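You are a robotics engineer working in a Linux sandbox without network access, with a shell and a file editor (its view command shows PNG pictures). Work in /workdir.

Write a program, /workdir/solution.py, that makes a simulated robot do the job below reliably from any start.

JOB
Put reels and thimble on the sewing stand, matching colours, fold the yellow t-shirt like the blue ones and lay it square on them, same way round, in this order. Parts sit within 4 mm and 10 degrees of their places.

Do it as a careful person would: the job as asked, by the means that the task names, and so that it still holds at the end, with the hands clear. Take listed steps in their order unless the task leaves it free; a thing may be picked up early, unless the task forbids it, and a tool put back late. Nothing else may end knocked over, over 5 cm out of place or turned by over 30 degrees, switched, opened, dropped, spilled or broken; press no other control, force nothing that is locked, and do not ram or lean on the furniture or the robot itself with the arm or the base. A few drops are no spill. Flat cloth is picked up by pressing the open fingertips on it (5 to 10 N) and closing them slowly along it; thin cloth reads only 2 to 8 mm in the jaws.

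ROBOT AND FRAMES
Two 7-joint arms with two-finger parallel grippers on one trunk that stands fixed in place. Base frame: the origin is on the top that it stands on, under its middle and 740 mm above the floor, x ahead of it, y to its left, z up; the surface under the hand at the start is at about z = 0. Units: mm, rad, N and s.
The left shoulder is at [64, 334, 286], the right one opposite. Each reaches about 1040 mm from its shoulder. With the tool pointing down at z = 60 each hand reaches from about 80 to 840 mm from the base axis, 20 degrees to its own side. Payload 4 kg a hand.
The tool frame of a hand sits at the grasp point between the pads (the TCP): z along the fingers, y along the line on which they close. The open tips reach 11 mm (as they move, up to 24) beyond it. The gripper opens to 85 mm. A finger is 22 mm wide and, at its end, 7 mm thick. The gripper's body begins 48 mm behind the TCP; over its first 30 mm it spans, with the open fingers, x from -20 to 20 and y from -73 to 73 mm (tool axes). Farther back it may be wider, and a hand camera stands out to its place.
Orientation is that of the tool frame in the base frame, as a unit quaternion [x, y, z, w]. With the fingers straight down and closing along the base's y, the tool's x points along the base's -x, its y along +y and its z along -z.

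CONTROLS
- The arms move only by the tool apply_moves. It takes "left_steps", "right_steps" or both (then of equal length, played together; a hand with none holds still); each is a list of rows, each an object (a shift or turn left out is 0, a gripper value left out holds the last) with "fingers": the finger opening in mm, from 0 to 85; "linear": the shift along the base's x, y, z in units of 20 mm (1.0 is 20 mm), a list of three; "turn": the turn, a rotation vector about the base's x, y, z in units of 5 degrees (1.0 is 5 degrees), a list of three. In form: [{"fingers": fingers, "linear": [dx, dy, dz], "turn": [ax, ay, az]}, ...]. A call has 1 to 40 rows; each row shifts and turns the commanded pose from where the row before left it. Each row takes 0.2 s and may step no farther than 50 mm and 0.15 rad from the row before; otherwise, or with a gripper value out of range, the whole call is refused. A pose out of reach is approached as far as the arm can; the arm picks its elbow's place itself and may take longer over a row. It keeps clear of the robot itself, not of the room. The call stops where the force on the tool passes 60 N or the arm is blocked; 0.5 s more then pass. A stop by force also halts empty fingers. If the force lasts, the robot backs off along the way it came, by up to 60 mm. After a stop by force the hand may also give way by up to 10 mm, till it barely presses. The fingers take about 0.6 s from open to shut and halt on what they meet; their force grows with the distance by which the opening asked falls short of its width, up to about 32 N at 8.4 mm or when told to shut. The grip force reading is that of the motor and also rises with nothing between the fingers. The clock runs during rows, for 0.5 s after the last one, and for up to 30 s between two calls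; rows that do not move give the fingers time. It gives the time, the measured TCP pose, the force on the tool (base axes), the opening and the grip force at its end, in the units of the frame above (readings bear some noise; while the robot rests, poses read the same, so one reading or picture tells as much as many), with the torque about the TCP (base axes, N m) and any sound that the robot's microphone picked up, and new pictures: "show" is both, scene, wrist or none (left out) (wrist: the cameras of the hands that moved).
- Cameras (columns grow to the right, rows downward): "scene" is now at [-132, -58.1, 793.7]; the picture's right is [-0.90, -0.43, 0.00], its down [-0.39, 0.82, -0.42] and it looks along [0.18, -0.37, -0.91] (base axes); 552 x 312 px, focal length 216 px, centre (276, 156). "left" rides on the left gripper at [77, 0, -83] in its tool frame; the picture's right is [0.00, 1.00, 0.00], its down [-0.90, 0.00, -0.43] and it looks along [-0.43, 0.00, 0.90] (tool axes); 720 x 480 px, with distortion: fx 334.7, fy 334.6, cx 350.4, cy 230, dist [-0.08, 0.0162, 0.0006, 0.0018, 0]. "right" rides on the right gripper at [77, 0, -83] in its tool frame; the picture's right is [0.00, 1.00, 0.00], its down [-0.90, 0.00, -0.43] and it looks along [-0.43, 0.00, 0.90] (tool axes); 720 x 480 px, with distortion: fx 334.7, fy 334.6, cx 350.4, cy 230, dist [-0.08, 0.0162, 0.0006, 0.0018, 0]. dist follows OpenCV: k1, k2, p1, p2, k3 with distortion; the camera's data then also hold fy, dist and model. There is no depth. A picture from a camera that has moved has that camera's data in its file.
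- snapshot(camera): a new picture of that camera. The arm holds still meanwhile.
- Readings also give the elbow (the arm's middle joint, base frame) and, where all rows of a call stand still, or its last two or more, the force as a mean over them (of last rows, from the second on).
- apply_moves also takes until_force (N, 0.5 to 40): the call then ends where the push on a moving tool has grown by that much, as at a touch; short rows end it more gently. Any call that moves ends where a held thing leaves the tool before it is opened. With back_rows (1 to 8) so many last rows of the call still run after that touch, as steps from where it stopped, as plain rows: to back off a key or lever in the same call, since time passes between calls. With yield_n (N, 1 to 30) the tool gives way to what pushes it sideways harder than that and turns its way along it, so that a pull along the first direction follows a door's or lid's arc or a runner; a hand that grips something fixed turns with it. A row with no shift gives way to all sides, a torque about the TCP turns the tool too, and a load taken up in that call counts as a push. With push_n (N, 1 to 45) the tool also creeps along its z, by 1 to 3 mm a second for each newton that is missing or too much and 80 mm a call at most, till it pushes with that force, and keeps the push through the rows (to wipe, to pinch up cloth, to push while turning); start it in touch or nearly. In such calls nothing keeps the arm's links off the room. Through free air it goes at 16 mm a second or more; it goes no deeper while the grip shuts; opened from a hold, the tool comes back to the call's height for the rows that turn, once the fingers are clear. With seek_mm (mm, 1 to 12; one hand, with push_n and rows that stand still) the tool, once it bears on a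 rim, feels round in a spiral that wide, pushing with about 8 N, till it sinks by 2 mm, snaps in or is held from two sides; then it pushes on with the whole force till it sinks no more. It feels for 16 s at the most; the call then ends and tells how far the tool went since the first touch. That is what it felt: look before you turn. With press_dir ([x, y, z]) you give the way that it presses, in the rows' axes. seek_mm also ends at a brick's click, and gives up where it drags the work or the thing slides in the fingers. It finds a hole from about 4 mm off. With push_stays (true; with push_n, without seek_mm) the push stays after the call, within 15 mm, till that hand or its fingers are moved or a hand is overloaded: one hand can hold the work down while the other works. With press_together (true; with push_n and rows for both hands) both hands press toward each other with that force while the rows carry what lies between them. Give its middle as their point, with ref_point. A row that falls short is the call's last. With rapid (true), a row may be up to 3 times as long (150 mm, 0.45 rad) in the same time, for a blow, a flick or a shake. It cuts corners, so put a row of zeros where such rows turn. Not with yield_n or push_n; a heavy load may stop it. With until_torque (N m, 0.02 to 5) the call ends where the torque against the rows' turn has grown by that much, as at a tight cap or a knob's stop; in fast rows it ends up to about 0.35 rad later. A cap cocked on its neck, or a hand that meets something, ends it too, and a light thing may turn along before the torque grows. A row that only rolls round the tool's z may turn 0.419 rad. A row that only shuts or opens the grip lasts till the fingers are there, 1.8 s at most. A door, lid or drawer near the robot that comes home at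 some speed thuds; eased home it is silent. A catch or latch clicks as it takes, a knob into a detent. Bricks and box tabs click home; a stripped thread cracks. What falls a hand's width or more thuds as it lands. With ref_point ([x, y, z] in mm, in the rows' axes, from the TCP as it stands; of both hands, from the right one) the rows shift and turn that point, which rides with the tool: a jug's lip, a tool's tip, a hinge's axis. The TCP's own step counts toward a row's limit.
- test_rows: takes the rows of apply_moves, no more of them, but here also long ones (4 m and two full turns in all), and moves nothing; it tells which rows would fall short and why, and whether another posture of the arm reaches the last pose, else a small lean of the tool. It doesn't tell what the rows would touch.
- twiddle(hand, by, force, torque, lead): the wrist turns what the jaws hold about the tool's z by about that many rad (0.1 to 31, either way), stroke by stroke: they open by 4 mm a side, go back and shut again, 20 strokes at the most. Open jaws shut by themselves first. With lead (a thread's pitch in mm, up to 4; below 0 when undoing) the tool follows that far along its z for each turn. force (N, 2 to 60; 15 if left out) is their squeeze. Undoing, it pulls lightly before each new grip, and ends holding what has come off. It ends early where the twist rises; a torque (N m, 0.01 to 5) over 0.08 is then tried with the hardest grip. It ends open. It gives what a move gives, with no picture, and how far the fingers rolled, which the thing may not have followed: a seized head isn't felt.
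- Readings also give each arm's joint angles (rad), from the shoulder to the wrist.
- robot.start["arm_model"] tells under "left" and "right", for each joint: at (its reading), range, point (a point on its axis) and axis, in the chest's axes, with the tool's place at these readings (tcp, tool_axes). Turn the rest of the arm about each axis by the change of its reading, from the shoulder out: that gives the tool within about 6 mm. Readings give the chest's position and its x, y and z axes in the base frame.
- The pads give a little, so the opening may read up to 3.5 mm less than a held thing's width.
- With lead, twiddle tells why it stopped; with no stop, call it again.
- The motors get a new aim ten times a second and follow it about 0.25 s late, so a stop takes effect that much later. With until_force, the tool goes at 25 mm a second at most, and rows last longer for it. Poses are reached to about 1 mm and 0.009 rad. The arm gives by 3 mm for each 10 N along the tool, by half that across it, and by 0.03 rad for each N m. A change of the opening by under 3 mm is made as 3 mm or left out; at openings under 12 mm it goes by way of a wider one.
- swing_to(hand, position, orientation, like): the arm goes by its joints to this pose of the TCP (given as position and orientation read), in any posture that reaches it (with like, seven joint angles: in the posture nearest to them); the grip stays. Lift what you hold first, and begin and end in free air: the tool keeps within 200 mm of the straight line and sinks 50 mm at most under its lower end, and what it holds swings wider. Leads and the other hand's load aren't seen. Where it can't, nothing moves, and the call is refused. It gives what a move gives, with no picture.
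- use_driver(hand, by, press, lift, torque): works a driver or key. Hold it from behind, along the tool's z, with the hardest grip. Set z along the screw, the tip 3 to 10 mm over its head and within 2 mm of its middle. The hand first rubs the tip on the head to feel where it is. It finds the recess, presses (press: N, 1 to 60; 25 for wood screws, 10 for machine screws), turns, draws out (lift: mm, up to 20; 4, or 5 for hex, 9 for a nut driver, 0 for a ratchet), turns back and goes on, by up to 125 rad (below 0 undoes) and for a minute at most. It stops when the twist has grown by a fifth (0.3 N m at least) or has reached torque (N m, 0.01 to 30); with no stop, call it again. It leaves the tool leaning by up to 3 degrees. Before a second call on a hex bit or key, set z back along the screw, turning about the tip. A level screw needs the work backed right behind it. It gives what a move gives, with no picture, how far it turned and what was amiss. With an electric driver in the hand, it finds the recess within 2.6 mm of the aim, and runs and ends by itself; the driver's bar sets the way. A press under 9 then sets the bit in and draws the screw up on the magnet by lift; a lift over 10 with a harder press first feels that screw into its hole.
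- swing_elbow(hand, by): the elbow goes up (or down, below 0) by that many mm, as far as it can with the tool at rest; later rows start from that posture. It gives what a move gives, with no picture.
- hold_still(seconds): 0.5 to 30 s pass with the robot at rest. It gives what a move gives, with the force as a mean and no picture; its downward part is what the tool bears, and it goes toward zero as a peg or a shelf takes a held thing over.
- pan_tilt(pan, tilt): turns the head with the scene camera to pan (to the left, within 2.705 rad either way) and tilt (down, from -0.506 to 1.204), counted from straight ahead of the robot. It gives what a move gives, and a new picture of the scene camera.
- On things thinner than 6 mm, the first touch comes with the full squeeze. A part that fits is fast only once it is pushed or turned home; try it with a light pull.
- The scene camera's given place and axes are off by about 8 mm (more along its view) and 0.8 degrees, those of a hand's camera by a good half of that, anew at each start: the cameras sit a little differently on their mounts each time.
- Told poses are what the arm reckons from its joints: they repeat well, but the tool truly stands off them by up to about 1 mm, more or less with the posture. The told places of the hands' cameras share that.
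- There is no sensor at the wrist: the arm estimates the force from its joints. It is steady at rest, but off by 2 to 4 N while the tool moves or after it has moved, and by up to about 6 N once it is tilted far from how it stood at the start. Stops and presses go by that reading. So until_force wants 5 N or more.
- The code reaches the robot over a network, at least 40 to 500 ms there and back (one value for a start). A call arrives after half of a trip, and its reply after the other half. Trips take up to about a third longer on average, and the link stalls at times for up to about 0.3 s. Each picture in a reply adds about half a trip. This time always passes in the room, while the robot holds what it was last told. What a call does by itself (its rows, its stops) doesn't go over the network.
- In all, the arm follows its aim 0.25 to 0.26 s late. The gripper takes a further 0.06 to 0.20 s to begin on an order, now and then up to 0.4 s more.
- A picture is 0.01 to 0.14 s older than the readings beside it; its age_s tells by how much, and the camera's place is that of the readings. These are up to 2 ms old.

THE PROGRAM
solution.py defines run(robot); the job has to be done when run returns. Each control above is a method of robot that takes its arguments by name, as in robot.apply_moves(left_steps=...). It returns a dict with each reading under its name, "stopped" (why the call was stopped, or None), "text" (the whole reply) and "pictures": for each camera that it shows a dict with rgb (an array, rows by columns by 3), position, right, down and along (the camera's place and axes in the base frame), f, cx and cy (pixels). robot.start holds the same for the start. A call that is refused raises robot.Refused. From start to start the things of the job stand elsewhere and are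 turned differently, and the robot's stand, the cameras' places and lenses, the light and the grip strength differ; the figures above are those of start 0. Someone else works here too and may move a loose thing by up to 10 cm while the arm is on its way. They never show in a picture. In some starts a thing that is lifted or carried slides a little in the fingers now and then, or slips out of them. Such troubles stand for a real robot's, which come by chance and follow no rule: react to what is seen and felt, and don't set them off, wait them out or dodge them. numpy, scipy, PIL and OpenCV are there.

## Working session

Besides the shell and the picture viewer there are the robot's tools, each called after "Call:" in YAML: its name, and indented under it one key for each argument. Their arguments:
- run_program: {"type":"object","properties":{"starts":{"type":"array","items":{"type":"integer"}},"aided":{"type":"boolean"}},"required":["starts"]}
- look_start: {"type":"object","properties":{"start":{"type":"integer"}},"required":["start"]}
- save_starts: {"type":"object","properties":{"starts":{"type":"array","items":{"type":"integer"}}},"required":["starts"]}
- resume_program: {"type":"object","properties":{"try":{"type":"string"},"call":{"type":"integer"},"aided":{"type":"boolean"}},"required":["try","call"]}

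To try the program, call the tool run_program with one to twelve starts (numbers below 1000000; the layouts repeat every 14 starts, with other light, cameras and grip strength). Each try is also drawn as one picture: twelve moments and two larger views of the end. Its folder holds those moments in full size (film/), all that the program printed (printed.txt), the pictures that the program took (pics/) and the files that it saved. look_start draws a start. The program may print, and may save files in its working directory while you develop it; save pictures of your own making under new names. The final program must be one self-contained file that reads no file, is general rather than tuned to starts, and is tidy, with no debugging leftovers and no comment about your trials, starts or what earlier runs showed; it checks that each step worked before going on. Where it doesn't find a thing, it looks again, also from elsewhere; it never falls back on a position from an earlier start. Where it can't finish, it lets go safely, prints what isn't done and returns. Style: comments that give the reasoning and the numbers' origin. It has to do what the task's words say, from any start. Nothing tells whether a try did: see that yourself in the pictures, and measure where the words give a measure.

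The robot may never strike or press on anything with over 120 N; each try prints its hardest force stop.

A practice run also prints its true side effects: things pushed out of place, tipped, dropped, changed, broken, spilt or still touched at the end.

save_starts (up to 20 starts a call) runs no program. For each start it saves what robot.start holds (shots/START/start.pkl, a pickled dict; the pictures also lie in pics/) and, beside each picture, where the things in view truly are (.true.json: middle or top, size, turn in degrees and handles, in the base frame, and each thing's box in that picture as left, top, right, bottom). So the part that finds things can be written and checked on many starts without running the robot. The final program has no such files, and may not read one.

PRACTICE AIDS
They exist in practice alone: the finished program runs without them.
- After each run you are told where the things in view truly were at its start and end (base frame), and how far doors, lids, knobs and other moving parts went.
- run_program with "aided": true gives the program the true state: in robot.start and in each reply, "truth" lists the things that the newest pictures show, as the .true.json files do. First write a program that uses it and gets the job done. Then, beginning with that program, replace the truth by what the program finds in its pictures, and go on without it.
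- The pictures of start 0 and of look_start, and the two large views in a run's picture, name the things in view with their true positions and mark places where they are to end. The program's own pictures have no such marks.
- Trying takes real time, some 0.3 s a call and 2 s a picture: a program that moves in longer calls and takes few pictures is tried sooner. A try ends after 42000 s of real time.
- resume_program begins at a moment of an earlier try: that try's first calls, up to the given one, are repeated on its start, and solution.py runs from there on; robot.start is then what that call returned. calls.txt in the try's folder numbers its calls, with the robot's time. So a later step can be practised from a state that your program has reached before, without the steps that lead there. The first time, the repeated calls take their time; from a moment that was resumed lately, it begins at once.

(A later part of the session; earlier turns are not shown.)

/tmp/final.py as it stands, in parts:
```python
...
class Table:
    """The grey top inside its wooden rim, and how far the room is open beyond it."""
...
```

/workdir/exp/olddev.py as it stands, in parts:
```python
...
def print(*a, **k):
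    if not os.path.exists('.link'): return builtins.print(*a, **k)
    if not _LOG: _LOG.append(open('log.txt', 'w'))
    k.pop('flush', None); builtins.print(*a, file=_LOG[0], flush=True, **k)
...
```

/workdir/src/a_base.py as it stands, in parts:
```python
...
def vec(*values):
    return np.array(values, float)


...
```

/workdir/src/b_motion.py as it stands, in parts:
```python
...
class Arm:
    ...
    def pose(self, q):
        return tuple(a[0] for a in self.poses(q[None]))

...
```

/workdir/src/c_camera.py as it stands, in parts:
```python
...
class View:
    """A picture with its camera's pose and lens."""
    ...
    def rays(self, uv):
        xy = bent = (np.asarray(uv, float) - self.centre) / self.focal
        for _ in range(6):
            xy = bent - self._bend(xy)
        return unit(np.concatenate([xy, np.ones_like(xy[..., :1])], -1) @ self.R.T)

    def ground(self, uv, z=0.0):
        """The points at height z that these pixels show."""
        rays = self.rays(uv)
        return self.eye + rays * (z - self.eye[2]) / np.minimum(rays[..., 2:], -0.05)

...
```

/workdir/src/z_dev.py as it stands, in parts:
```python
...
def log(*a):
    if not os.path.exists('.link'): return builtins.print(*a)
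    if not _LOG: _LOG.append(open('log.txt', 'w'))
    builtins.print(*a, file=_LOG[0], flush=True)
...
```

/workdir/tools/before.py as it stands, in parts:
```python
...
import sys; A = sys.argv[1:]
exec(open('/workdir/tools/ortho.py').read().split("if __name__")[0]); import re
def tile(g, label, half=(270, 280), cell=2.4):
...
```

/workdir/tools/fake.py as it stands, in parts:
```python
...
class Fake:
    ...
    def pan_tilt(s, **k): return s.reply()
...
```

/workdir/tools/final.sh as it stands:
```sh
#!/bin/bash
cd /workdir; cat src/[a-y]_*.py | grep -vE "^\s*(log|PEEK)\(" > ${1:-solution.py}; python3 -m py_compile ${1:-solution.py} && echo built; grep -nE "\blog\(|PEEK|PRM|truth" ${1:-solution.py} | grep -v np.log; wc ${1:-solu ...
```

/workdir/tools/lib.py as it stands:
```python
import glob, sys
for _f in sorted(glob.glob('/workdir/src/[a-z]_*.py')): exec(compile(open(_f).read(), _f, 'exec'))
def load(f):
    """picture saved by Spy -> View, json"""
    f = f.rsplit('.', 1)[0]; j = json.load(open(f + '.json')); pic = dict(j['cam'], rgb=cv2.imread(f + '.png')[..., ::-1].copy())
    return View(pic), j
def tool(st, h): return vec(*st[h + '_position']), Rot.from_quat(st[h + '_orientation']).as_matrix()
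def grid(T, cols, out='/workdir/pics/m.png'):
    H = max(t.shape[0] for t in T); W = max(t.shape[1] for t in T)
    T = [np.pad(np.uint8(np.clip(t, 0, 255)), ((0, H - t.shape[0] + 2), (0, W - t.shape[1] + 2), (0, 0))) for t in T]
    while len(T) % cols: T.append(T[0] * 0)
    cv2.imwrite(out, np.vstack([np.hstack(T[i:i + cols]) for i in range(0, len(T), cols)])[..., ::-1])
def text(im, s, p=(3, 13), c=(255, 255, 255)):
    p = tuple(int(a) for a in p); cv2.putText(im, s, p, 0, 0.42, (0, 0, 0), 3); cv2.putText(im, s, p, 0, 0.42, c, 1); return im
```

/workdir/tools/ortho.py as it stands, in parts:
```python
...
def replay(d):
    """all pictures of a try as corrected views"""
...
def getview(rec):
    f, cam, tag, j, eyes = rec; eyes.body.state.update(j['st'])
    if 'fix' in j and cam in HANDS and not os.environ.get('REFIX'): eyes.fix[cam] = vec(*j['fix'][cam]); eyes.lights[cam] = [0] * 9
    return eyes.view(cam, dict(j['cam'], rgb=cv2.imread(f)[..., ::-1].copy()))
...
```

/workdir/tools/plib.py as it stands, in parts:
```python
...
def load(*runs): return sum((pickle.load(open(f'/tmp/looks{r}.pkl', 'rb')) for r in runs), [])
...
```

```bash
cd /workdir && sed -n 96,101p runs/028_start1029/calls.txt | cut -c1-300; cat runs/028_start1029/printed.txt | cut -c1-600; ls runs/028_start1029/film | head -20; ls runs/028_start1029 | grep png | head -12; sed -n '/^class Table/,/^def /p' src/d_find.py; cat /tmp/dry2.sh; ls tools
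```

```text
96 255.8 s apply_moves
97 258.1 s apply_moves
98 262.0 s apply_moves
99 265.0 s apply_moves
100 267.1 s apply_moves
101 268.7 s apply_moves
995 5819 [] pu3 gr4 sp13 !stopped in row 11 (left hand): the arm w gr18 sp24 !stopped in row 11 (left hand): the arm w gr28 sp35 sp43 fl51 fl60 fl65 sp66 fl72 sp73 fl79 ha83 fi87 NEAT pa93 !stopped in row 3 (left hand): the held t pa95 NEAT pu97 []
00_0s.png
01_28s.png
02_66s.png
03_103s.png
04_151s.png
05_234s.png
06_296s.png
07_410s.png
08_567s.png
09_701s.png
10_855s.png
11_995s.png
film.png
v001_scene_explore.png
v002_scene_explore.png
v003_scene_explore.png
v004_right_survey.png
v005_left_survey.png
v006_right_survey.png
v007_left_survey.png
v008_right_survey.png
v009_left_survey.png
v010_right_survey.png
v011_left_survey.png
class Table:
    """The grey top inside its wooden rim, and how far the room is open beyond it."""

    RIM = 25.0

    def __init__(self, views):
        plan = Plan(views, vec(60, 0), 1400, cell=7.0, z=0.0)
        middle = len(plan.kinds) // 2
        woody = ndimage.binary_dilation(plan.kinds & (WOOD | BROWN))
        self.edges, self.walls = np.zeros((2, 2)), np.zeros((2, 2))
        band = slice(middle - 50, middle + 50)  # the robot's own width is sure to be on the top
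        for axis, (wood, seen) in enumerate(((woody, plan.kinds > 0), (woody.T, plan.kinds.T > 0))):
            lines, ends = (wood & seen)[band].sum(0) / (seen[band].sum(0) + 1), []
            for end, way in enumerate((-1, 1)):
                outward = lines[middle::way]
                edge = np.argmax(outward >= min(0.65, outward.max()))
                # Where the floorboards show well beyond the rim, no wall can be nearer.
                floor = plan.cell * np.argmin(np.append(ndimage.maximum_filter1d(outward[edge:], 3) > 0.35, False))
                self.edges[end, axis] = plan.points[middle, middle, axis] + way * (edge + 0.5) * plan.cell
                self.walls[end, axis] = self.edges[end, axis] + way * (floor if floor > 130 else 2 * self.RIM)
                ends.append(middle + way * edge)
            band = slice(*ends)
        self.middle = at(self.edges.mean(0))

    def inside(self, points):
        """How far within the rim points are."""
        return np.minimum(points[..., :2] - self.edges[0], self.edges[1] - points[..., :2]).min(-1)

    def spots(self, spacing, yaws=(0,), near=None, radius=160, margin=RIM):
        """Poses to try: all over the top, or about a point."""
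        low, high = self.edges + vec(-margin, margin)[:, None]
        if near is not None:
            low, high = np.maximum(low, near[:2] - radius), np.minimum(high, near[:2] + radius)
        return combinations(*(np.arange(a, b, spacing) for a, b in zip(low, high)), yaws)


def on_leaflet(*spots):
cd /workdir; a=("$@"); n=$(( (${#a[@]} + 1) / 2 ))
(LOG=1 python3 tools/dryc.py "${a[@]:0:n}" > /tmp/d1.txt 2>&1; cp pics/m.png /tmp/d1.png) & 
(sed 's#^grid(T, \(.*\))$#grid(T, 5, "/tmp/d2.png")#' tools/dryc.py > /tmp/dryc2.py; LOG=1 python3 /tmp/dryc2.py "${a[@]:n}" > /tmp/d2.txt 2>&1); wait
cat /tmp/d1.txt /tmp/d2.txt | python3 -c "
import sys,re
for l in sys.stdin:
    m = re.match(r'(\d+:\d)', l)
    if m: print('\n'+m.group(1), end=' ')
    if 'CHOSEN' in l: print('C'+l.split('CHOSEN')[1].strip(), end=' ')
    if 'SITE' in l: print('S'+l.split(']',1)[1].split('0.    0. ]')[0].replace('  ',' ').strip(), end=' ')
    m = re.match(r'\s+((grab|spread|flatten|out|halve|finish|pat|TROUBLE)[^;]*);', l)
    if m: print('|', m.group(1), end=' ')
    if 'Error' in l: print(l)
"
at.sh
before.py
bias.py
cmatch.py
collars.py
crop.py
cset.py
dry.py
dryc.py
drys.py
ends.py
fake.py
final.sh
halved.py
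hems.py
lib.py
mfix.py
mk.sh
mont.py
moved.py
ortho.py
pairs.py
pcache.py
peek.py
pinches.py
plib.py
ptest.py
seq.py
speed.py
spreads.py
st.sh
sub.py
tr.py
trails.py
troubles.py
wdraw.py
world.py
worlds.pkl
```

View /workdir/runs/028_start1029/film.png

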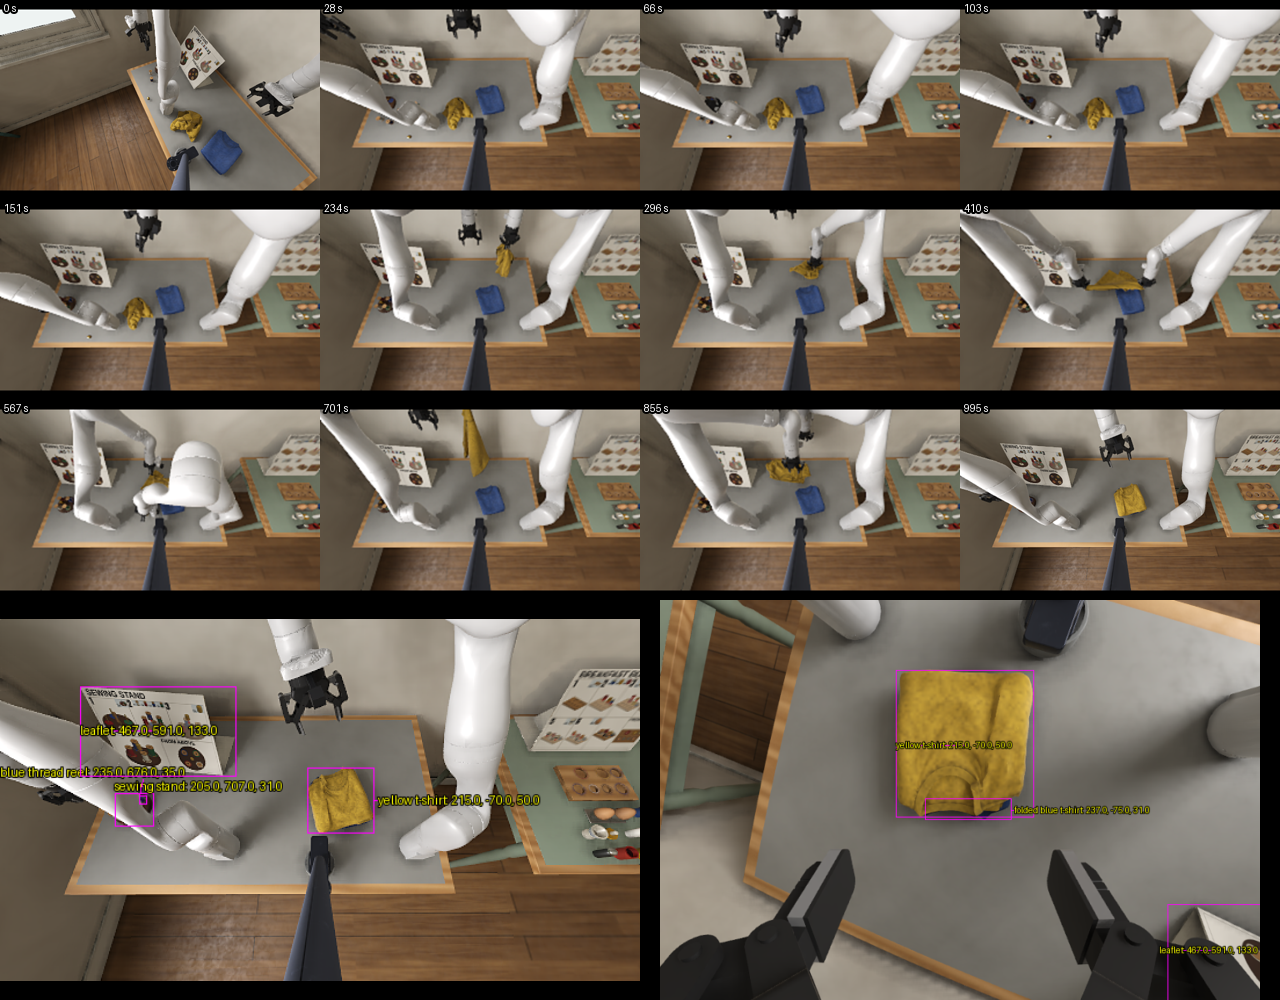

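```bash
cd /workdir && cat > /tmp/a.py <<'E'
__name__='x'
exec(open('/workdir/tools/ortho.py').read())
R=replay('/workdir/runs/028_start1029'); body=R[0][4].body
V=[getview(r) for r in R[:7]]
t=Table(V); print(t.edges,t.walls)
arm=body.arm['left']
from scipy.optimize import least_squares
for q0,p in (([0.4,1.0,-0.8,0.3,-0.4,1.5,-0.9],[520,-254,485]),([0.4,1.0,-0.7,0.3,-0.5,1.4,-0.8],[521,-262,487])):
    q=least_squares(lambda q: np.append(arm.pose(q)[0]-p,(q-q0)/0.03),q0).x
    tcp,Rr,b=arm.pose(q); print(np.round(q,2).tolist(),Rr[:,2]*100); print(np.c_[b,arm.radius,b[:,0]+arm.radius][:13])
# the largest x reached without contact in other calls
import re
for run in ('028_start1029','028_start1015'):
  out=[]
  for l in open(f'/workdir/runs/{run}/log.txt'):
    for h,p,q in re.findall(r'([lr]):(\[[^]]*\]) w\S+ F\[[^]]*\] q(\[[^]]*\])',l):
        a=body.arm['left' if h=='l' else 'right']; b=a.pose(np.array(eval(q)))[2]; k=(b[:,0]+a.radius).argmax(); out.append((round(b[k,0]+a.radius[k]),l.split()[0],h,int(k),np.int_(b[k,1:]).tolist()))
  print(sorted(out)[::-1][:12])
E
python3 /tmp/a.py; python3 - <<'E'
import cv2,numpy as np
d='/workdir/runs/028_start1029/film/'
I=[cv2.imread(d+f) for f in ('00_0s.png','09_701s.png')]
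cv2.imwrite('/workdir/pics/m.png',np.hstack(I)); print(I[0].shape)
E
```

```text
[[ -62.5 -416.5]
 [ 665.5  829.5]] [[-1056.5  -801.5]
 [  715.5  1074.5]]
[0.42, 1.03, -0.79, 0.3, -0.39, 1.47, -0.9] [-33.9 -84.9 -40.5]
[[ 142.2  293.4  339.9   50.   192.2]
 [ 224.3  256.8  394.1   48.   272.3]
 [ 304.   225.1  455.4   48.   352. ]
 [ 386.9  188.1  510.    58.   444.9]
 [ 465.9  129.   542.9   46.   511.9]
 [ 545.7   69.3  576.    42.   587.7]
 [ 625.4    9.4  609.    48.   673.4]
 [ 600.2  -54.2  578.8   42.   642.2]
 [ 575.9 -113.8  551.8   44.   619.9]
 [ 632.5 -134.5  547.8   24.   656.5]
 [ 616.9 -109.1  507.6   24.   640.9]
 [ 531.3 -142.6  550.9   30.   561.3]
 [ 553.9 -169.   525.5   42.   595.9]]
[0.42, 1.01, -0.7, 0.33, -0.5, 1.43, -0.8] [-32.6 -86.3 -38.7]
[[ 141.1  293.3  341.4   50.   191.1]
 [ 222.3  256.7  397.    48.   270.3]
 [ 300.9  224.2  459.1   48.   348.9]
 [ 382.8  187.2  515.3   58.   440.8]
 [ 462.2  127.1  545.2   46.   508.2]
 [ 542.4   66.4  575.5   42.   584.4]
 [ 622.4    5.4  605.4   48.   670.4]
 [ 598.2  -59.2  576.6   42.   640.2]
 [ 574.9 -119.7  550.8   44.   618.9]
 [ 631.3 -141.3  551.4   24.   655.3]
 [ 618.6 -117.6  509.2   24.   642.6]
 [ 530.  -148.   548.4   30.   560. ]
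 [ 553.7 -175.8  525.7   42.   595.7]]
[(712, '#127', 'l', 15, [17, 492]), (709, '#257', 'r', 15, [-59, 492]), (708, '#257', 'l', 15, [240, 476]), (708, '#127', 'r', 15, [-274, 505]), (708, '#107', 'r', 15, [-274, 505]), (705, '#233', 'r', 15, [-225, 500]), (704, '#108', 'l', 15, [113, 498]), (703, '#215', 'r', 15, [-218, 496]), (703, '#215', 'l', 15, [309, 467]), (702, '#233', 'l', 15, [318, 466]), (701, '#156', 'l', 6, [-43, 475]), (701, '#147', 'l', 15, [250, 468])]
[(688, '#174', 'r', 15, [43, 184]), (683, '#600', 'l', 15, [221, 442]), (682, '#450', 'r', 15, [-43, 482]), (680, '#654', 'l', 15, [288, 458]), (679, '#397', 'l', 15, [262, 518]), (677, '#175', 'r', 15, [35, 114]), (675, '#101', 'l', 15, [264, 468]), (671, '#581', 'r', 15, [-124, 505]), (671, '#532', 'l', 15, [297, 455]), (671, '#396', 'l', 15, [242, 541]), (671, '#167', 'r', 15, [-54, 444]), (669, '#596', 'l', 15, [271, 457])]
(400, 640, 3)
```

```bash
cd /workdir && cp solution.py /tmp/sol028.py && cat > solution.py <<'E'
def run(robot):
    """Looks at the room over and about the top."""
    for pan in (-1.3, 0, 1.3):
        robot.pan_tilt(pan=pan, tilt=0.25)
E
python3 - <<'E'
import pickle
W=pickle.load(open('/workdir/tools/worlds.pkl','rb')) if False else None
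E
cat tools/world.py | head -30
```

```text
"""adds layouts to worlds.pkl from a try's survey pictures"""
import sys; A = sys.argv[1:]
exec(open('/workdir/tools/ortho.py').read().split("if __name__")[0]); W = pickle.load(open('/workdir/tools/worlds.pkl', 'rb'))
for d in A:
    R = replay('/workdir/runs/' + d); V = [getview(r) for r in R[:7]]; tb = Table(V); sc = Scene.__new__(Scene); sc.table = tb; sc.body = R[0][4].body; room = sc.body.room
    lf = find_leaflet(V, tb); rows = ((25, 30, 75), (75, 35, 170), (150, 50, 270))
    room.things['leaflet'] = [(*placed((along, back, 0), lf)[:2], radius, height) for back, radius, height in rows for along in range(-180, 181, 45)]
    for v in V: v.cover(placed(LEAFLET_BULK, lf))
    sc.note_cloth(V[3:]); st = find_stand(V[3:], tb); room.things['stand'] = [(*st.middle[:2], 64, 60)]
    t = R[6][3]['truth']['folded blue t-shirt']; g = [r for r in R if r[2] == 'pile'][0]
    pile = Patch([getview(g)], vec(*t['centre']), BLUE, 38, 260).match(FOLDED, 4)[0]
    W[int(d.split('start')[1]) % 14] = dict(edges=tb.edges, walls=tb.walls, things=dict(room.things), pile=pile); print(d, pile, t, st.middle)
pickle.dump(W, open('/workdir/tools/worlds.pkl', 'wb'))
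```

View /workdir/pics/m.png

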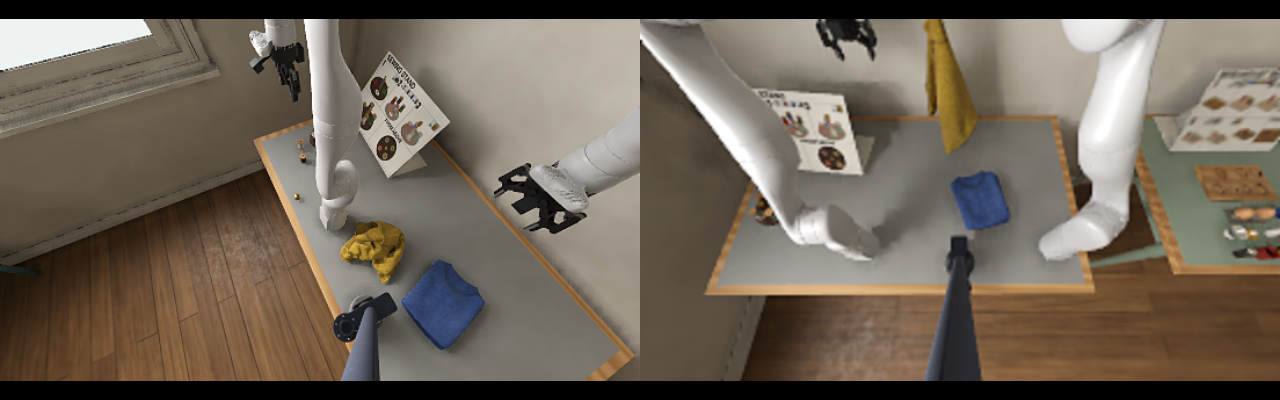

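```bash
cd /workdir && python3 - <<'E'
import pickle,numpy as np
W=pickle.load(open('/workdir/tools/worlds.pkl','rb'))
for k in sorted(W): print(k, np.int_(W[k]['edges']).ravel(), np.int_(W[k]['walls']).ravel())
E
```

```text
0 [-244 -822  462  423] [-294 -969 1463  808]
1 [-188 -871  518  374] [-238 -921 1463  752]
2 [-181 -871  518  367] [-231 -921 1463  752]
3 [-181 -871  511  374] [-231 -921 1463  759]
4 [-188 -864  518  367] [-238 -914 1463  752]
5 [-342 -423  364  822] [-392 -473 1435 1200]
6 [-195 -871  511  367] [-245 -921 1463  752]
7 [ -69 -423  637  822] [-1350  -808   687   969]
8 [-286 -871  413  367] [-336 -921 1463  745]
9 [-188 -864  518  374] [-238 -914 1463  759]
10 [-349 -423  364  822] [-399 -473 1449 1088]
11 [-342 -822  371  416] [-392 -976 1463  794]
12 [-195 -871  511  367] [-245 -921 1463  745]
13 [-195 -871  511  367] [-245 -921 1463  752]
```

Call:
run_program:
  starts: [0,2,5,7,8,10,11,12]
  aided: true

```text
start 0: the program ran to its end; ended at 6 s after 3 calls; force stops 0; side effects: none; picture: runs/029_start0/film.png
truly, at the start (base frame, mm): sewing stand middle [76.0, -673.0, 31.0], turned 161.0 degrees; green thread reel middle [327.0, -705.0, 19.0], turned -4.0 degrees; blue thread reel middle [381.0, -575.0, 19.0], turned -59.0 degrees; red thread reel middle [173.0, -440.0, 19.0], turned -121.0 degrees; white thread reel middle [402.0, -435.0, 19.0], turned -100.0 degrees; brass thimble middle [328.0, -450.0, 12.0], turned 49.0 degrees; yellow t-shirt middle [204.0, -246.0, 33.0], its own corners (two of the hem, then the upper outer ends) [[182.0, -308.0, 2.0], [208.0, -286.0, 1.0], [206.0, -171.0, 1.0], [208.0, -329.0, 1.0]], the middle of its top edge [159.0, -279.0, 30.0], 21% lying open; leaflet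 middle [-140.0, -614.0, 133.0], turned 87.0 degrees; folded blue t-shirt middle [307.0, 64.0, 31.0], turned 69.0 degrees; folded blue t-shirt middle [312.0, 67.0, 10.0], turned 66.0 degrees
truly, at the end (base frame, mm): sewing stand middle [76.0, -673.0, 31.0], turned 161.0 degrees; green thread reel middle [327.0, -705.0, 19.0], turned -4.0 degrees; blue thread reel middle [381.0, -575.0, 19.0], turned -59.0 degrees; red thread reel middle [173.0, -440.0, 19.0], turned -121.0 degrees; white thread reel middle [402.0, -435.0, 19.0], turned -100.0 degrees; brass thimble middle [328.0, -450.0, 12.0], turned 49.0 degrees; yellow t-shirt middle [204.0, -246.0, 33.0], its own corners (two of the hem, then the upper outer ends) [[182.0, -308.0, 2.0], [208.0, -286.0, 1.0], [206.0, -171.0, 1.0], [208.0, -329.0, 1.0]], the middle of its top edge [159.0, -279.0, 30.0], 21% lying open; leaflet middle [-140.0, -614.0, 133.0], turned 87.0 degrees; folded blue t-shirt middle [307.0, 64.0, 31.0], turned 69.0 degrees; folded blue t-shirt middle [312.0, 67.0, 10.0], turned 66.0 degrees

start 2: the program ran to its end; ended at 6 s after 3 calls; force stops 0; side effects: none; picture: runs/029_start2/film.png
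truly, at the start (base frame, mm): sewing stand middle [153.0, -624.0, 31.0], turned 89.0 degrees; green thread reel middle [256.0, -412.0, 19.0], turned -67.0 degrees; blue thread reel middle [310.0, -438.0, 19.0], turned -79.0 degrees; red thread reel middle [265.0, -666.0, 19.0], turned 176.0 degrees; white thread reel middle [407.0, -468.0, 19.0], turned -24.0 degrees; brass thimble middle [314.0, -604.0, 12.0], turned 59.0 degrees; yellow t-shirt middle [270.0, -225.0, 33.0], its own corners (two of the hem, then the upper outer ends) [[281.0, -291.0, 2.0], [293.0, -260.0, 1.0], [236.0, -159.0, 1.0], [314.0, -296.0, 1.0]], the middle of its top edge [246.0, -276.0, 30.0], 21% lying open; leaflet middle [-61.0, -624.0, 133.0], turned 98.0 degrees; folded blue t-shirt middle [282.0, 69.0, 31.0], turned 105.0 degrees; folded blue t-shirt middle [279.0, 71.0, 10.0], turned 102.0 degrees
truly, at the end (base frame, mm): sewing stand middle [153.0, -624.0, 31.0], turned 89.0 degrees; green thread reel middle [256.0, -412.0, 19.0], turned -67.0 degrees; blue thread reel middle [310.0, -438.0, 19.0], turned -79.0 degrees; red thread reel middle [265.0, -666.0, 19.0], turned 176.0 degrees; white thread reel middle [407.0, -468.0, 19.0], turned -24.0 degrees; brass thimble middle [314.0, -604.0, 12.0], turned 59.0 degrees; yellow t-shirt middle [270.0, -225.0, 33.0], its own corners (two of the hem, then the upper outer ends) [[281.0, -291.0, 2.0], [293.0, -260.0, 1.0], [236.0, -159.0, 1.0], [314.0, -296.0, 1.0]], the middle of its top edge [246.0, -276.0, 30.0], 21% lying open; leaflet middle [-61.0, -624.0, 133.0], turned 98.0 degrees; folded blue t-shirt middle [282.0, 69.0, 31.0], turned 105.0 degrees; folded blue t-shirt middle [279.0, 71.0, 10.0], turned 102.0 degrees

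start 5: the program ran to its end; ended at 7 s after 3 calls; force stops 0; side effects: none; picture: runs/029_start5/film.png
truly, at the start (base frame, mm): sewing stand middle [53.0, -158.0, 31.0], turned -50.0 degrees; green thread reel middle [209.0, -147.0, 19.0], turned -60.0 degrees; blue thread reel middle [330.0, -48.0, 19.0], turned 27.0 degrees; red thread reel middle [212.0, -241.0, 19.0], turned -175.0 degrees; white thread reel middle [293.0, -303.0, 19.0], turned 9.0 degrees; brass thimble middle [144.0, -7.0, 12.0], turned 124.0 degrees; yellow t-shirt middle [219.0, 161.0, 33.0], its own corners (two of the hem, then the upper outer ends) [[214.0, 95.0, 2.0], [233.0, 122.0, 1.0], [202.0, 234.0, 1.0], [245.0, 82.0, 1.0]], the middle of its top edge [183.0, 117.0, 30.0], 21% lying open
truly, at the end (base frame, mm):

start 7: the program ran to its end; ended at 7 s after 3 calls; force stops 0; side effects: none; picture: runs/029_start7/film.png
truly, at the start (base frame, mm): sewing stand middle [204.0, 707.0, 31.0], turned 178.0 degrees; green thread reel middle [201.0, 473.0, 19.0], turned -126.0 degrees; blue thread reel middle [68.0, 632.0, 19.0], turned -85.0 degrees; red thread reel middle [151.0, 578.0, 19.0], turned -63.0 degrees; white thread reel middle [90.0, 708.0, 19.0], turned -43.0 degrees; brass thimble middle [-30.0, 475.0, 12.0], turned 154.0 degrees; yellow t-shirt middle [145.0, 168.0, 33.0], its own corners (two of the hem, then the upper outer ends) [[158.0, 233.0, 2.0], [136.0, 208.0, 1.0], [154.0, 93.0, 1.0], [129.0, 249.0, 1.0]], the middle of its top edge [185.0, 207.0, 30.0], 21% lying open; folded blue t-shirt middle [242.0, -75.0, 31.0], turned -76.0 degrees; folded blue t-shirt middle [244.0, -77.0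, 10.0], turned -79.0 degrees
truly, at the end (base frame, mm): sewing stand middle [204.0, 707.0, 31.0], turned 178.0 degrees; green thread reel middle [201.0, 473.0, 19.0], turned -126.0 degrees; blue thread reel middle [68.0, 632.0, 19.0], turned -85.0 degrees; red thread reel middle [151.0, 578.0, 19.0], turned -63.0 degrees; white thread reel middle [90.0, 708.0, 19.0], turned -43.0 degrees; brass thimble middle [-30.0, 475.0, 12.0], turned 154.0 degrees; yellow t-shirt middle [145.0, 168.0, 33.0], its own corners (two of the hem, then the upper outer ends) [[158.0, 233.0, 2.0], [136.0, 208.0, 1.0], [154.0, 93.0, 1.0], [129.0, 249.0, 1.0]], the middle of its top edge [185.0, 207.0, 30.0], 21% lying open; folded blue t-shirt middle [242.0, -75.0, 31.0], turned -76.0 degrees

start 8: the program ran to its end; ended at 6 s after 3 calls; force stops 0; side effects: none; picture: runs/029_start8/film.png
truly, at the start (base frame, mm): sewing stand middle [43.0, -689.0, 31.0], turned 105.0 degrees; green thread reel middle [279.0, -743.0, 19.0], turned -140.0 degrees; blue thread reel middle [247.0, -568.0, 19.0], turned 169.0 degrees; red thread reel middle [344.0, -604.0, 19.0], turned 172.0 degrees; white thread reel middle [298.0, -667.0, 19.0], turned -40.0 degrees; brass thimble middle [391.0, -542.0, 12.0], turned -123.0 degrees; yellow t-shirt middle [231.0, -303.0, 33.0], its own corners (two of the hem, then the upper outer ends) [[247.0, -367.0, 2.0], [256.0, -335.0, 1.0], [191.0, -240.0, 1.0], [280.0, -370.0, 1.0]], the middle of its top edge [211.0, -356.0, 30.0], 21% lying open; folded blue t-shirt middle [221.0, 66.0, 31.0], turned 76.0 degrees; folded blue t-shirt middle [225.0, 75.0, 10.0], turned 73.0 degrees
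truly, at the end (base frame, mm): sewing stand middle [43.0, -689.0, 31.0], turned 105.0 degrees; green thread reel middle [279.0, -743.0, 19.0], turned -140.0 degrees; blue thread reel middle [247.0, -568.0, 19.0], turned 169.0 degrees; red thread reel middle [344.0, -604.0, 19.0], turned 172.0 degrees; white thread reel middle [298.0, -667.0, 19.0], turned -40.0 degrees; brass thimble middle [391.0, -542.0, 12.0], turned -123.0 degrees; yellow t-shirt middle [231.0, -303.0, 33.0], its own corners (two of the hem, then the upper outer ends) [[247.0, -367.0, 2.0], [256.0, -335.0, 1.0], [191.0, -240.0, 1.0], [280.0, -370.0, 1.0]], the middle of its top edge [211.0, -356.0, 30.0], 21% lying open; folded blue t-shirt middle [221.0, 66.0, 31.0], turned 76.0 degrees; folded blue t-shirt middle [225.0, 75.0, 10.0], turned 73.0 degrees

start 10: the program ran to its end; ended at 6 s after 3 calls; force stops 0; side effects: none; picture: runs/029_start10/film.png
truly, at the start (base frame, mm): sewing stand middle [0.0, -161.0, 31.0], turned -16.0 degrees; green thread reel middle [281.0, -194.0, 19.0], turned -172.0 degrees; blue thread reel middle [221.0, -69.0, 19.0], turned -158.0 degrees; red thread reel middle [326.0, -99.0, 19.0], turned 149.0 degrees; white thread reel middle [200.0, -220.0, 19.0], turned 93.0 degrees; yellow t-shirt middle [201.0, 144.0, 33.0], its own corners (two of the hem, then the upper outer ends) [[221.0, 81.0, 2.0], [228.0, 114.0, 1.0], [157.0, 205.0, 1.0], [254.0, 81.0, 1.0]], the middle of its top edge [184.0, 90.0, 30.0], 21% lying open
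truly, at the end (base frame, mm): green thread reel middle [281.0, -194.0, 19.0], turned -172.0 degrees; red thread reel middle [326.0, -99.0, 19.0], turned 149.0 degrees; yellow t-shirt middle [201.0, 144.0, 33.0], its own corners (two of the hem, then the upper outer ends) [[221.0, 81.0, 2.0], [228.0, 114.0, 1.0], [157.0, 205.0, 1.0], [254.0, 81.0, 1.0]], the middle of its top edge [184.0, 90.0, 30.0], 21% lying open

start 11: the program ran to its end; ended at 6 s after 3 calls; force stops 0; side effects: none; picture: runs/029_start11/film.png
truly, at the start (base frame, mm): sewing stand middle [48.0, -580.0, 31.0], turned 123.0 degrees; green thread reel middle [203.0, -631.0, 19.0], turned 12.0 degrees; blue thread reel middle [342.0, -648.0, 19.0], turned -122.0 degrees; red thread reel middle [292.0, -544.0, 19.0], turned 81.0 degrees; white thread reel middle [325.0, -398.0, 19.0], turned 80.0 degrees; brass thimble middle [268.0, -712.0, 12.0], turned -122.0 degrees; yellow t-shirt middle [142.0, -153.0, 33.0], its own corners (two of the hem, then the upper outer ends) [[130.0, -218.0, 2.0], [151.0, -193.0, 1.0], [133.0, -79.0, 1.0], [158.0, -234.0, 1.0]], the middle of its top edge [102.0, -192.0, 31.0], 20% lying open; leaflet middle [-221.0, -606.0, 133.0], turned 89.0 degrees; folded blue t-shirt middle [200.0, 92.0, 31.0], turned 95.0 degrees
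truly, at the end (base frame, mm): sewing stand middle [48.0, -580.0, 31.0], turned 123.0 degrees; green thread reel middle [203.0, -631.0, 19.0], turned 12.0 degrees; blue thread reel middle [342.0, -648.0, 19.0], turned -122.0 degrees; red thread reel middle [292.0, -544.0, 19.0], turned 81.0 degrees; white thread reel middle [325.0, -398.0, 19.0], turned 80.0 degrees; brass thimble middle [268.0, -712.0, 12.0], turned -122.0 degrees; yellow t-shirt middle [142.0, -153.0, 33.0], its own corners (two of the hem, then the upper outer ends) [[130.0, -218.0, 2.0], [151.0, -193.0, 1.0], [133.0, -79.0, 1.0], [158.0, -234.0, 1.0]], the middle of its top edge [102.0, -192.0, 31.0], 20% lying open; folded blue t-shirt middle [200.0, 92.0, 31.0], turned 95.0 degrees

start 12: the program ran to its end; ended at 6 s after 3 calls; force stops 0; side effects: none; picture: runs/029_start12/film.png
truly, at the start (base frame, mm): sewing stand middle [170.0, -626.0, 31.0], turned 168.0 degrees; green thread reel middle [381.0, -561.0, 19.0], turned 84.0 degrees; blue thread reel middle [402.0, -806.0, 19.0], turned 110.0 degrees; red thread reel middle [430.0, -678.0, 19.0], turned 91.0 degrees; white thread reel middle [322.0, -534.0, 19.0], turned -66.0 degrees; brass thimble middle [426.0, -447.0, 12.0], turned -107.0 degrees; yellow t-shirt middle [256.0, -331.0, 33.0], its own corners (two of the hem, then the upper outer ends) [[281.0, -392.0, 2.0], [285.0, -359.0, 1.0], [208.0, -274.0, 1.0], [314.0, -390.0, 1.0]], the middle of its top edge [244.0, -386.0, 31.0], 21% lying open; leaflet middle [-32.0, -609.0, 133.0], turned 87.0 degrees; folded blue t-shirt middle [222.0, 43.0, 31.0], turned 123.0 degrees; folded blue t-shirt middle [219.0, 54.0, 10.0], turned 121.0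 degrees
truly, at the end (base frame, mm): sewing stand middle [170.0, -626.0, 31.0], turned 168.0 degrees; green thread reel middle [381.0, -561.0, 19.0], turned 84.0 degrees; blue thread reel middle [402.0, -806.0, 19.0], turned 110.0 degrees; red thread reel middle [430.0, -678.0, 19.0], turned 91.0 degrees; white thread reel middle [322.0, -534.0, 19.0], turned -66.0 degrees; brass thimble middle [426.0, -447.0, 12.0], turned -107.0 degrees; yellow t-shirt middle [256.0, -331.0, 33.0], its own corners (two of the hem, then the upper outer ends) [[281.0, -392.0, 2.0], [285.0, -359.0, 1.0], [208.0, -274.0, 1.0], [314.0, -390.0, 1.0]], the middle of its top edge [244.0, -386.0, 31.0], 21% lying open; leaflet middle [-32.0, -609.0, 133.0], turned 87.0 degrees
```

```bash
cd /workdir && tools/final.sh && ls runs/029_start7/pics && cat > /tmp/a.py <<'E'
exec(open('/workdir/tools/lib.py').read())
T=[]
for s in (7,5,10,0,2,8,11,12):
    for f in sorted(glob.glob(f'/workdir/runs/029_start{s}/pics/*scene.png'))[-3:]:
        T.append(text(cv2.imread(f)[...,::-1].copy(),f'{s} {f[-13:]}'))
grid(T[:12],3); grid(T[12:],3,'/workdir/pics/m2.png')
E
python3 /tmp/a.py
```

```text
built
562:        # Colours are kept as log(R/G), log(G/B) and log brightness, each taken
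  2159  14938 116043 solution.py
000_left.json
000_left.png
000_right.json
000_right.png
000_scene.json
000_scene.png
001_scene.json
001_scene.png
002_scene.json
002_scene.png
003_scene.json
003_scene.png
```

View /workdir/pics/m.png

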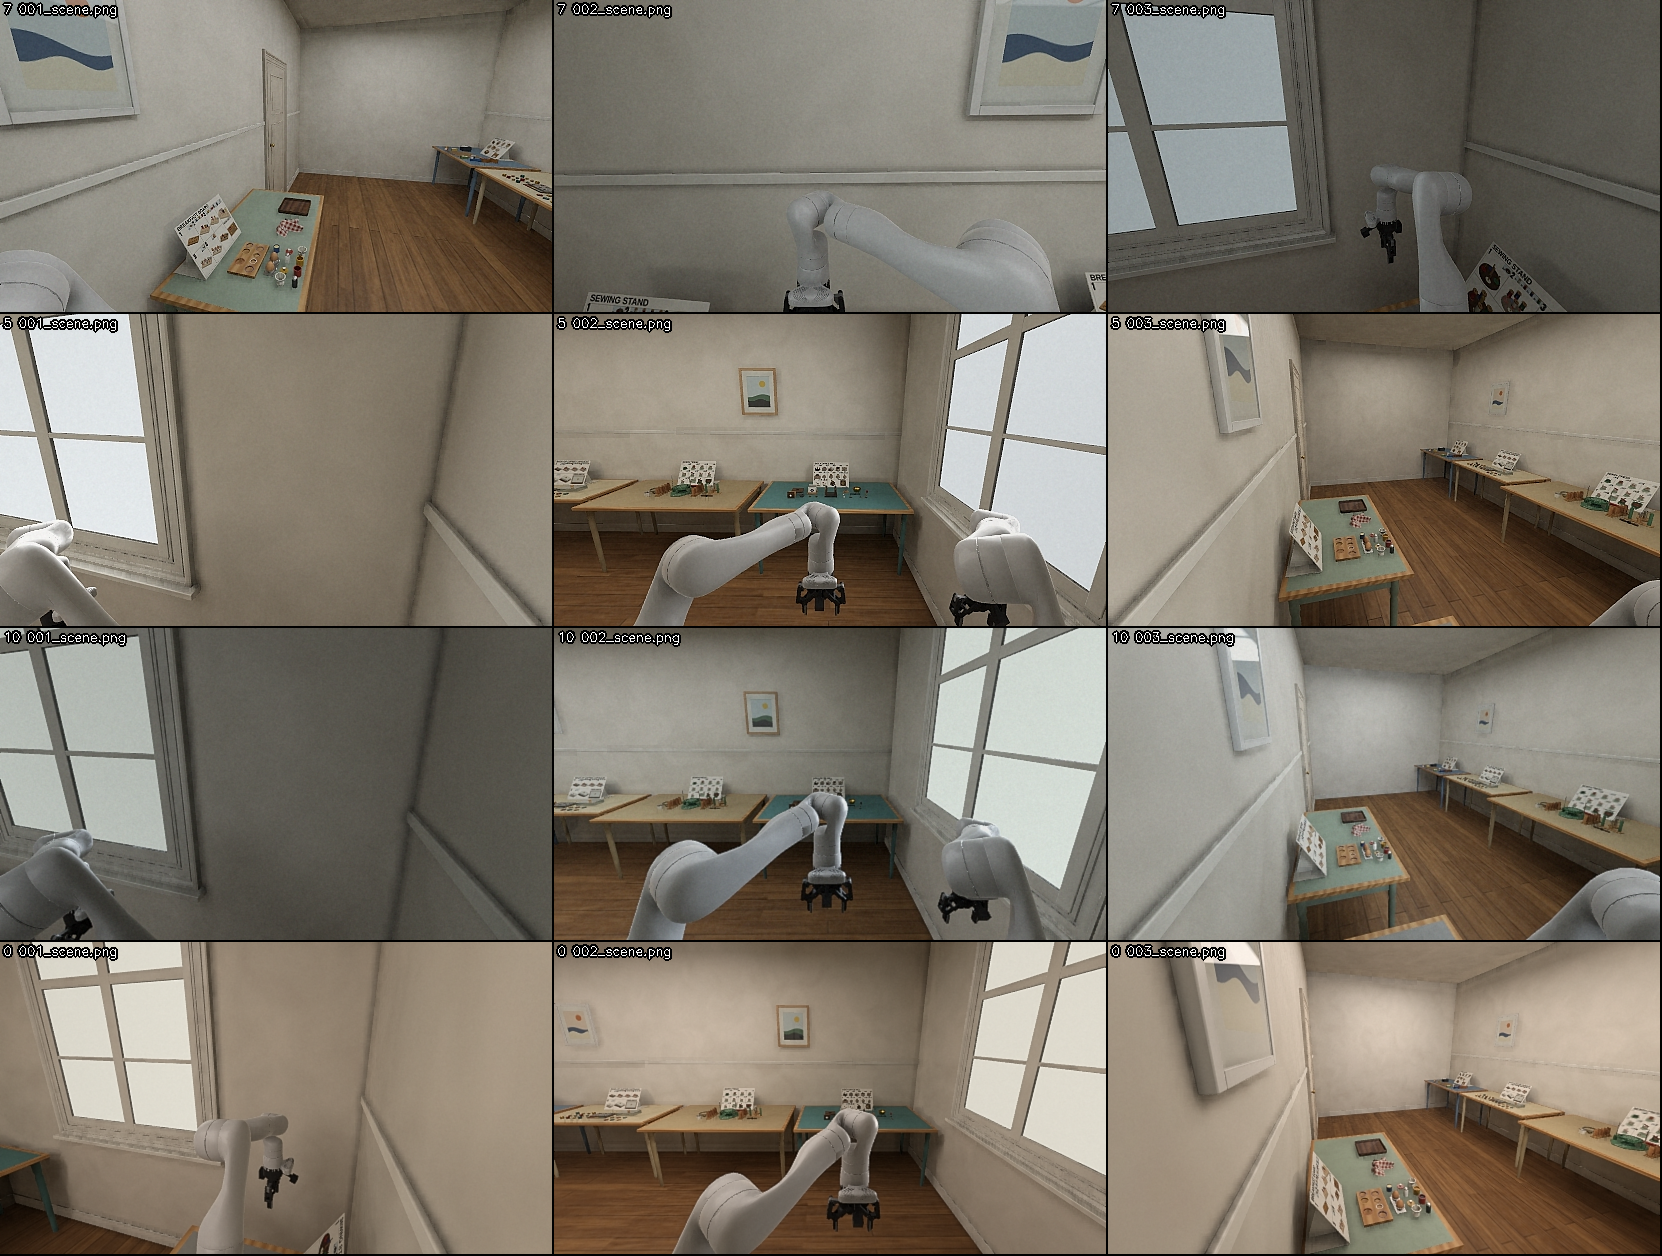

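View /workdir/pics/m2.png

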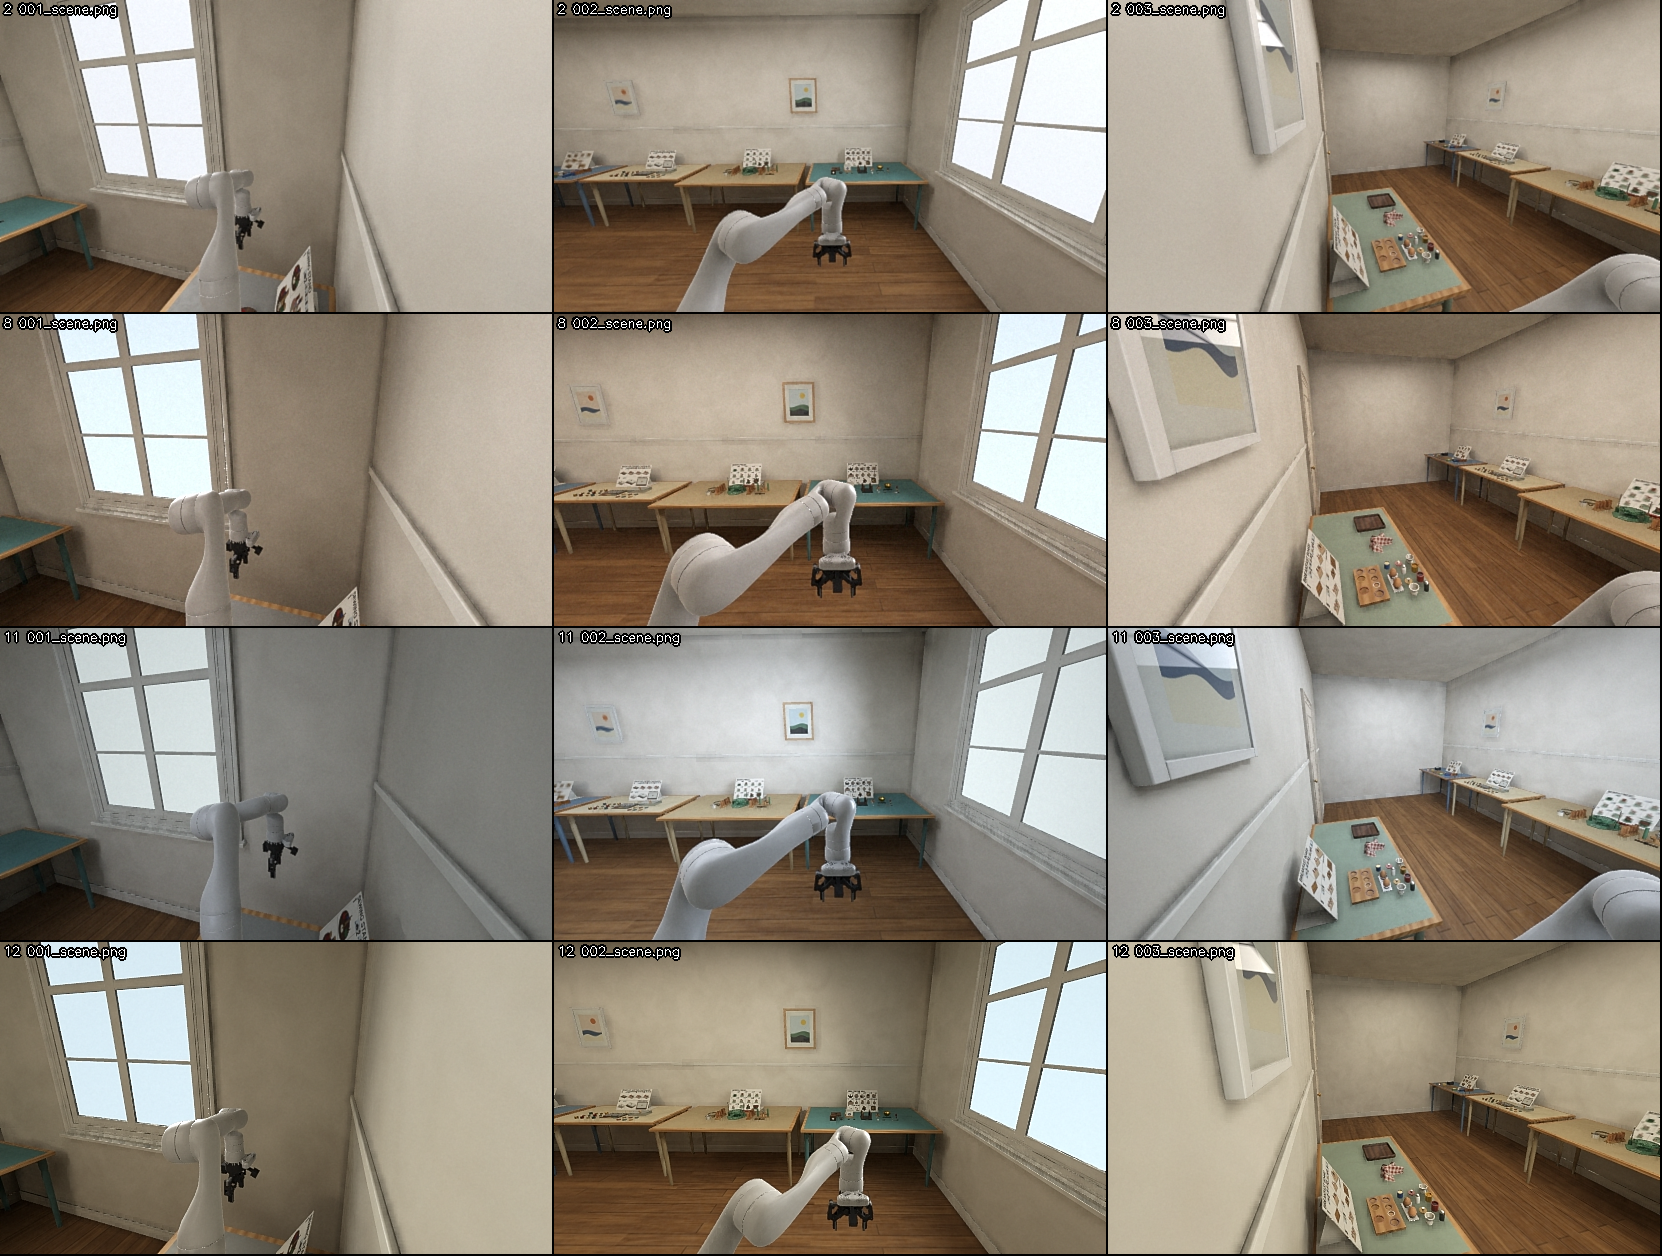

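```bash
cd /workdir && cat > /tmp/a.py <<'E'
__name__='x'
exec(open('/workdir/tools/ortho.py').read())
j=json.load(open('/workdir/runs/029_start7/pics/002_scene.json')); j=j.get('camera',j) if isinstance(j.get('camera'),dict) else j
v=View(dict(j,rgb=cv2.imread('/workdir/runs/029_start7/pics/002_scene.png')[...,::-1]))
for row in (170,174,184):
    r=v.rays(vec(276,row)); print(v.eye+r*(700-v.eye[0])/r[0])
for d in sorted(glob.glob('/workdir/runs/02[78]_start*')):
    R=replay(d); b=[r[3]['brink'] for r in R if 'brink' in r[3]]
    V=[getview(r) for r in R[:7]]
    print(d[-8:], int(d.split('start')[1])%14, b[0]-20 if b else None, np.int_(Table(V[:3]).edges).ravel(), np.int_(Table(V).edges).ravel(), [int(v.ground(vec(350,4))[0]) for v in V[3:]])
E
python3 /tmp/a.py
```

```text
[700.   -0.9 628.6]
[700.   -0.9 613.6]
[700.   -0.9 575.5]
start202 6 511.5 [-188 -864  518  367] [-188 -871  511  367] [519, 537, 483, 520]
_start61 5 364.5 [-335 -423  371  829] [-335 -416  364  822] [324, 343, 402, 395]
_start63 7 616.5 [ -83 -402  616  808] [ -83 -416  616  822] [502, 464, 584, 574]
_start75 5 371.5 [-349 -423  350  801] [-349 -416  371  822] [320, 346, 392, 396]
_start77 7 630.5 [ -69 -416  630  815] [ -69 -416  630  822] [493, 468, 592, 595]
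_start80 10 364.5 [-370 -416  357  815] [-363 -416  364  822] [325, 348, 391, 391]
_start81 11 364.5 [-342 -829  371  423] [-342 -822  364  423] [387, 399, 337, 325]
_start82 12 525.5 [-181 -878  553  388] [-181 -864  525  374] [526, 532, 473, 497]
_start83 13 511.5 [-195 -864  504  360] [-195 -871  511  367] [510, 521, 468, 506]
_start92 8 413.5 [-293 -920  441  374] [-293 -871  413  374] [433, 439, 373, 357]
_start94 10 364.5 [-363 -423  371  829] [-370 -423  364  815] [323, 352, 398, 396]
_start95 11 364.5 [-328 -836  378  430] [-328 -815  364  423] [404, 408, 349, 323]
tart1008 0 462.5 [-244 -822  462  423] [-244 -822  462  423] [464, 462, 376, 384]
tart1009 1 511.5 [-181 -885  525  374] [-181 -864  511  367] [511, 540, 474, 512]
tart1010 2 511.5 [-188 -871  511  374] [-188 -871  511  367] [510, 527, 474, 508]
tart1011 3 511.5 [-195 -857  511  374] [-195 -871  511  367] [503, 522, 469, 503]
tart1012 4 518.5 [-181 -871  518  374] [-181 -871  518  374] [517, 533, 476, 509]
tart1013 5 364.5 [-342 -416  364  822] [-342 -416  364  822] [325, 344, 403, 390]
tart1014 6 511.5 [-195 -843  504  388] [-195 -871  511  367] [497, 517, 456, 496]
tart1015 7 630.5 [ -69 -416  630  815] [ -69 -423  630  815] [493, 467, 592, 595]
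tart1017 9 518.5 [-188 -885  518  367] [-188 -871  518  367] [518, 537, 482, 518]
tart1018 10 364.5 [-356 -423  364  829] [-356 -416  364  822] [316, 349, 388, 398]
tart1019 11 364.5 [-335 -822  378  437] [-335 -815  364  437] [401, 402, 345, 318]
tart1029 7 665.5 [ -62 -423  665  850] [ -62 -416  665  829] [494, 457, 614, 600]
```

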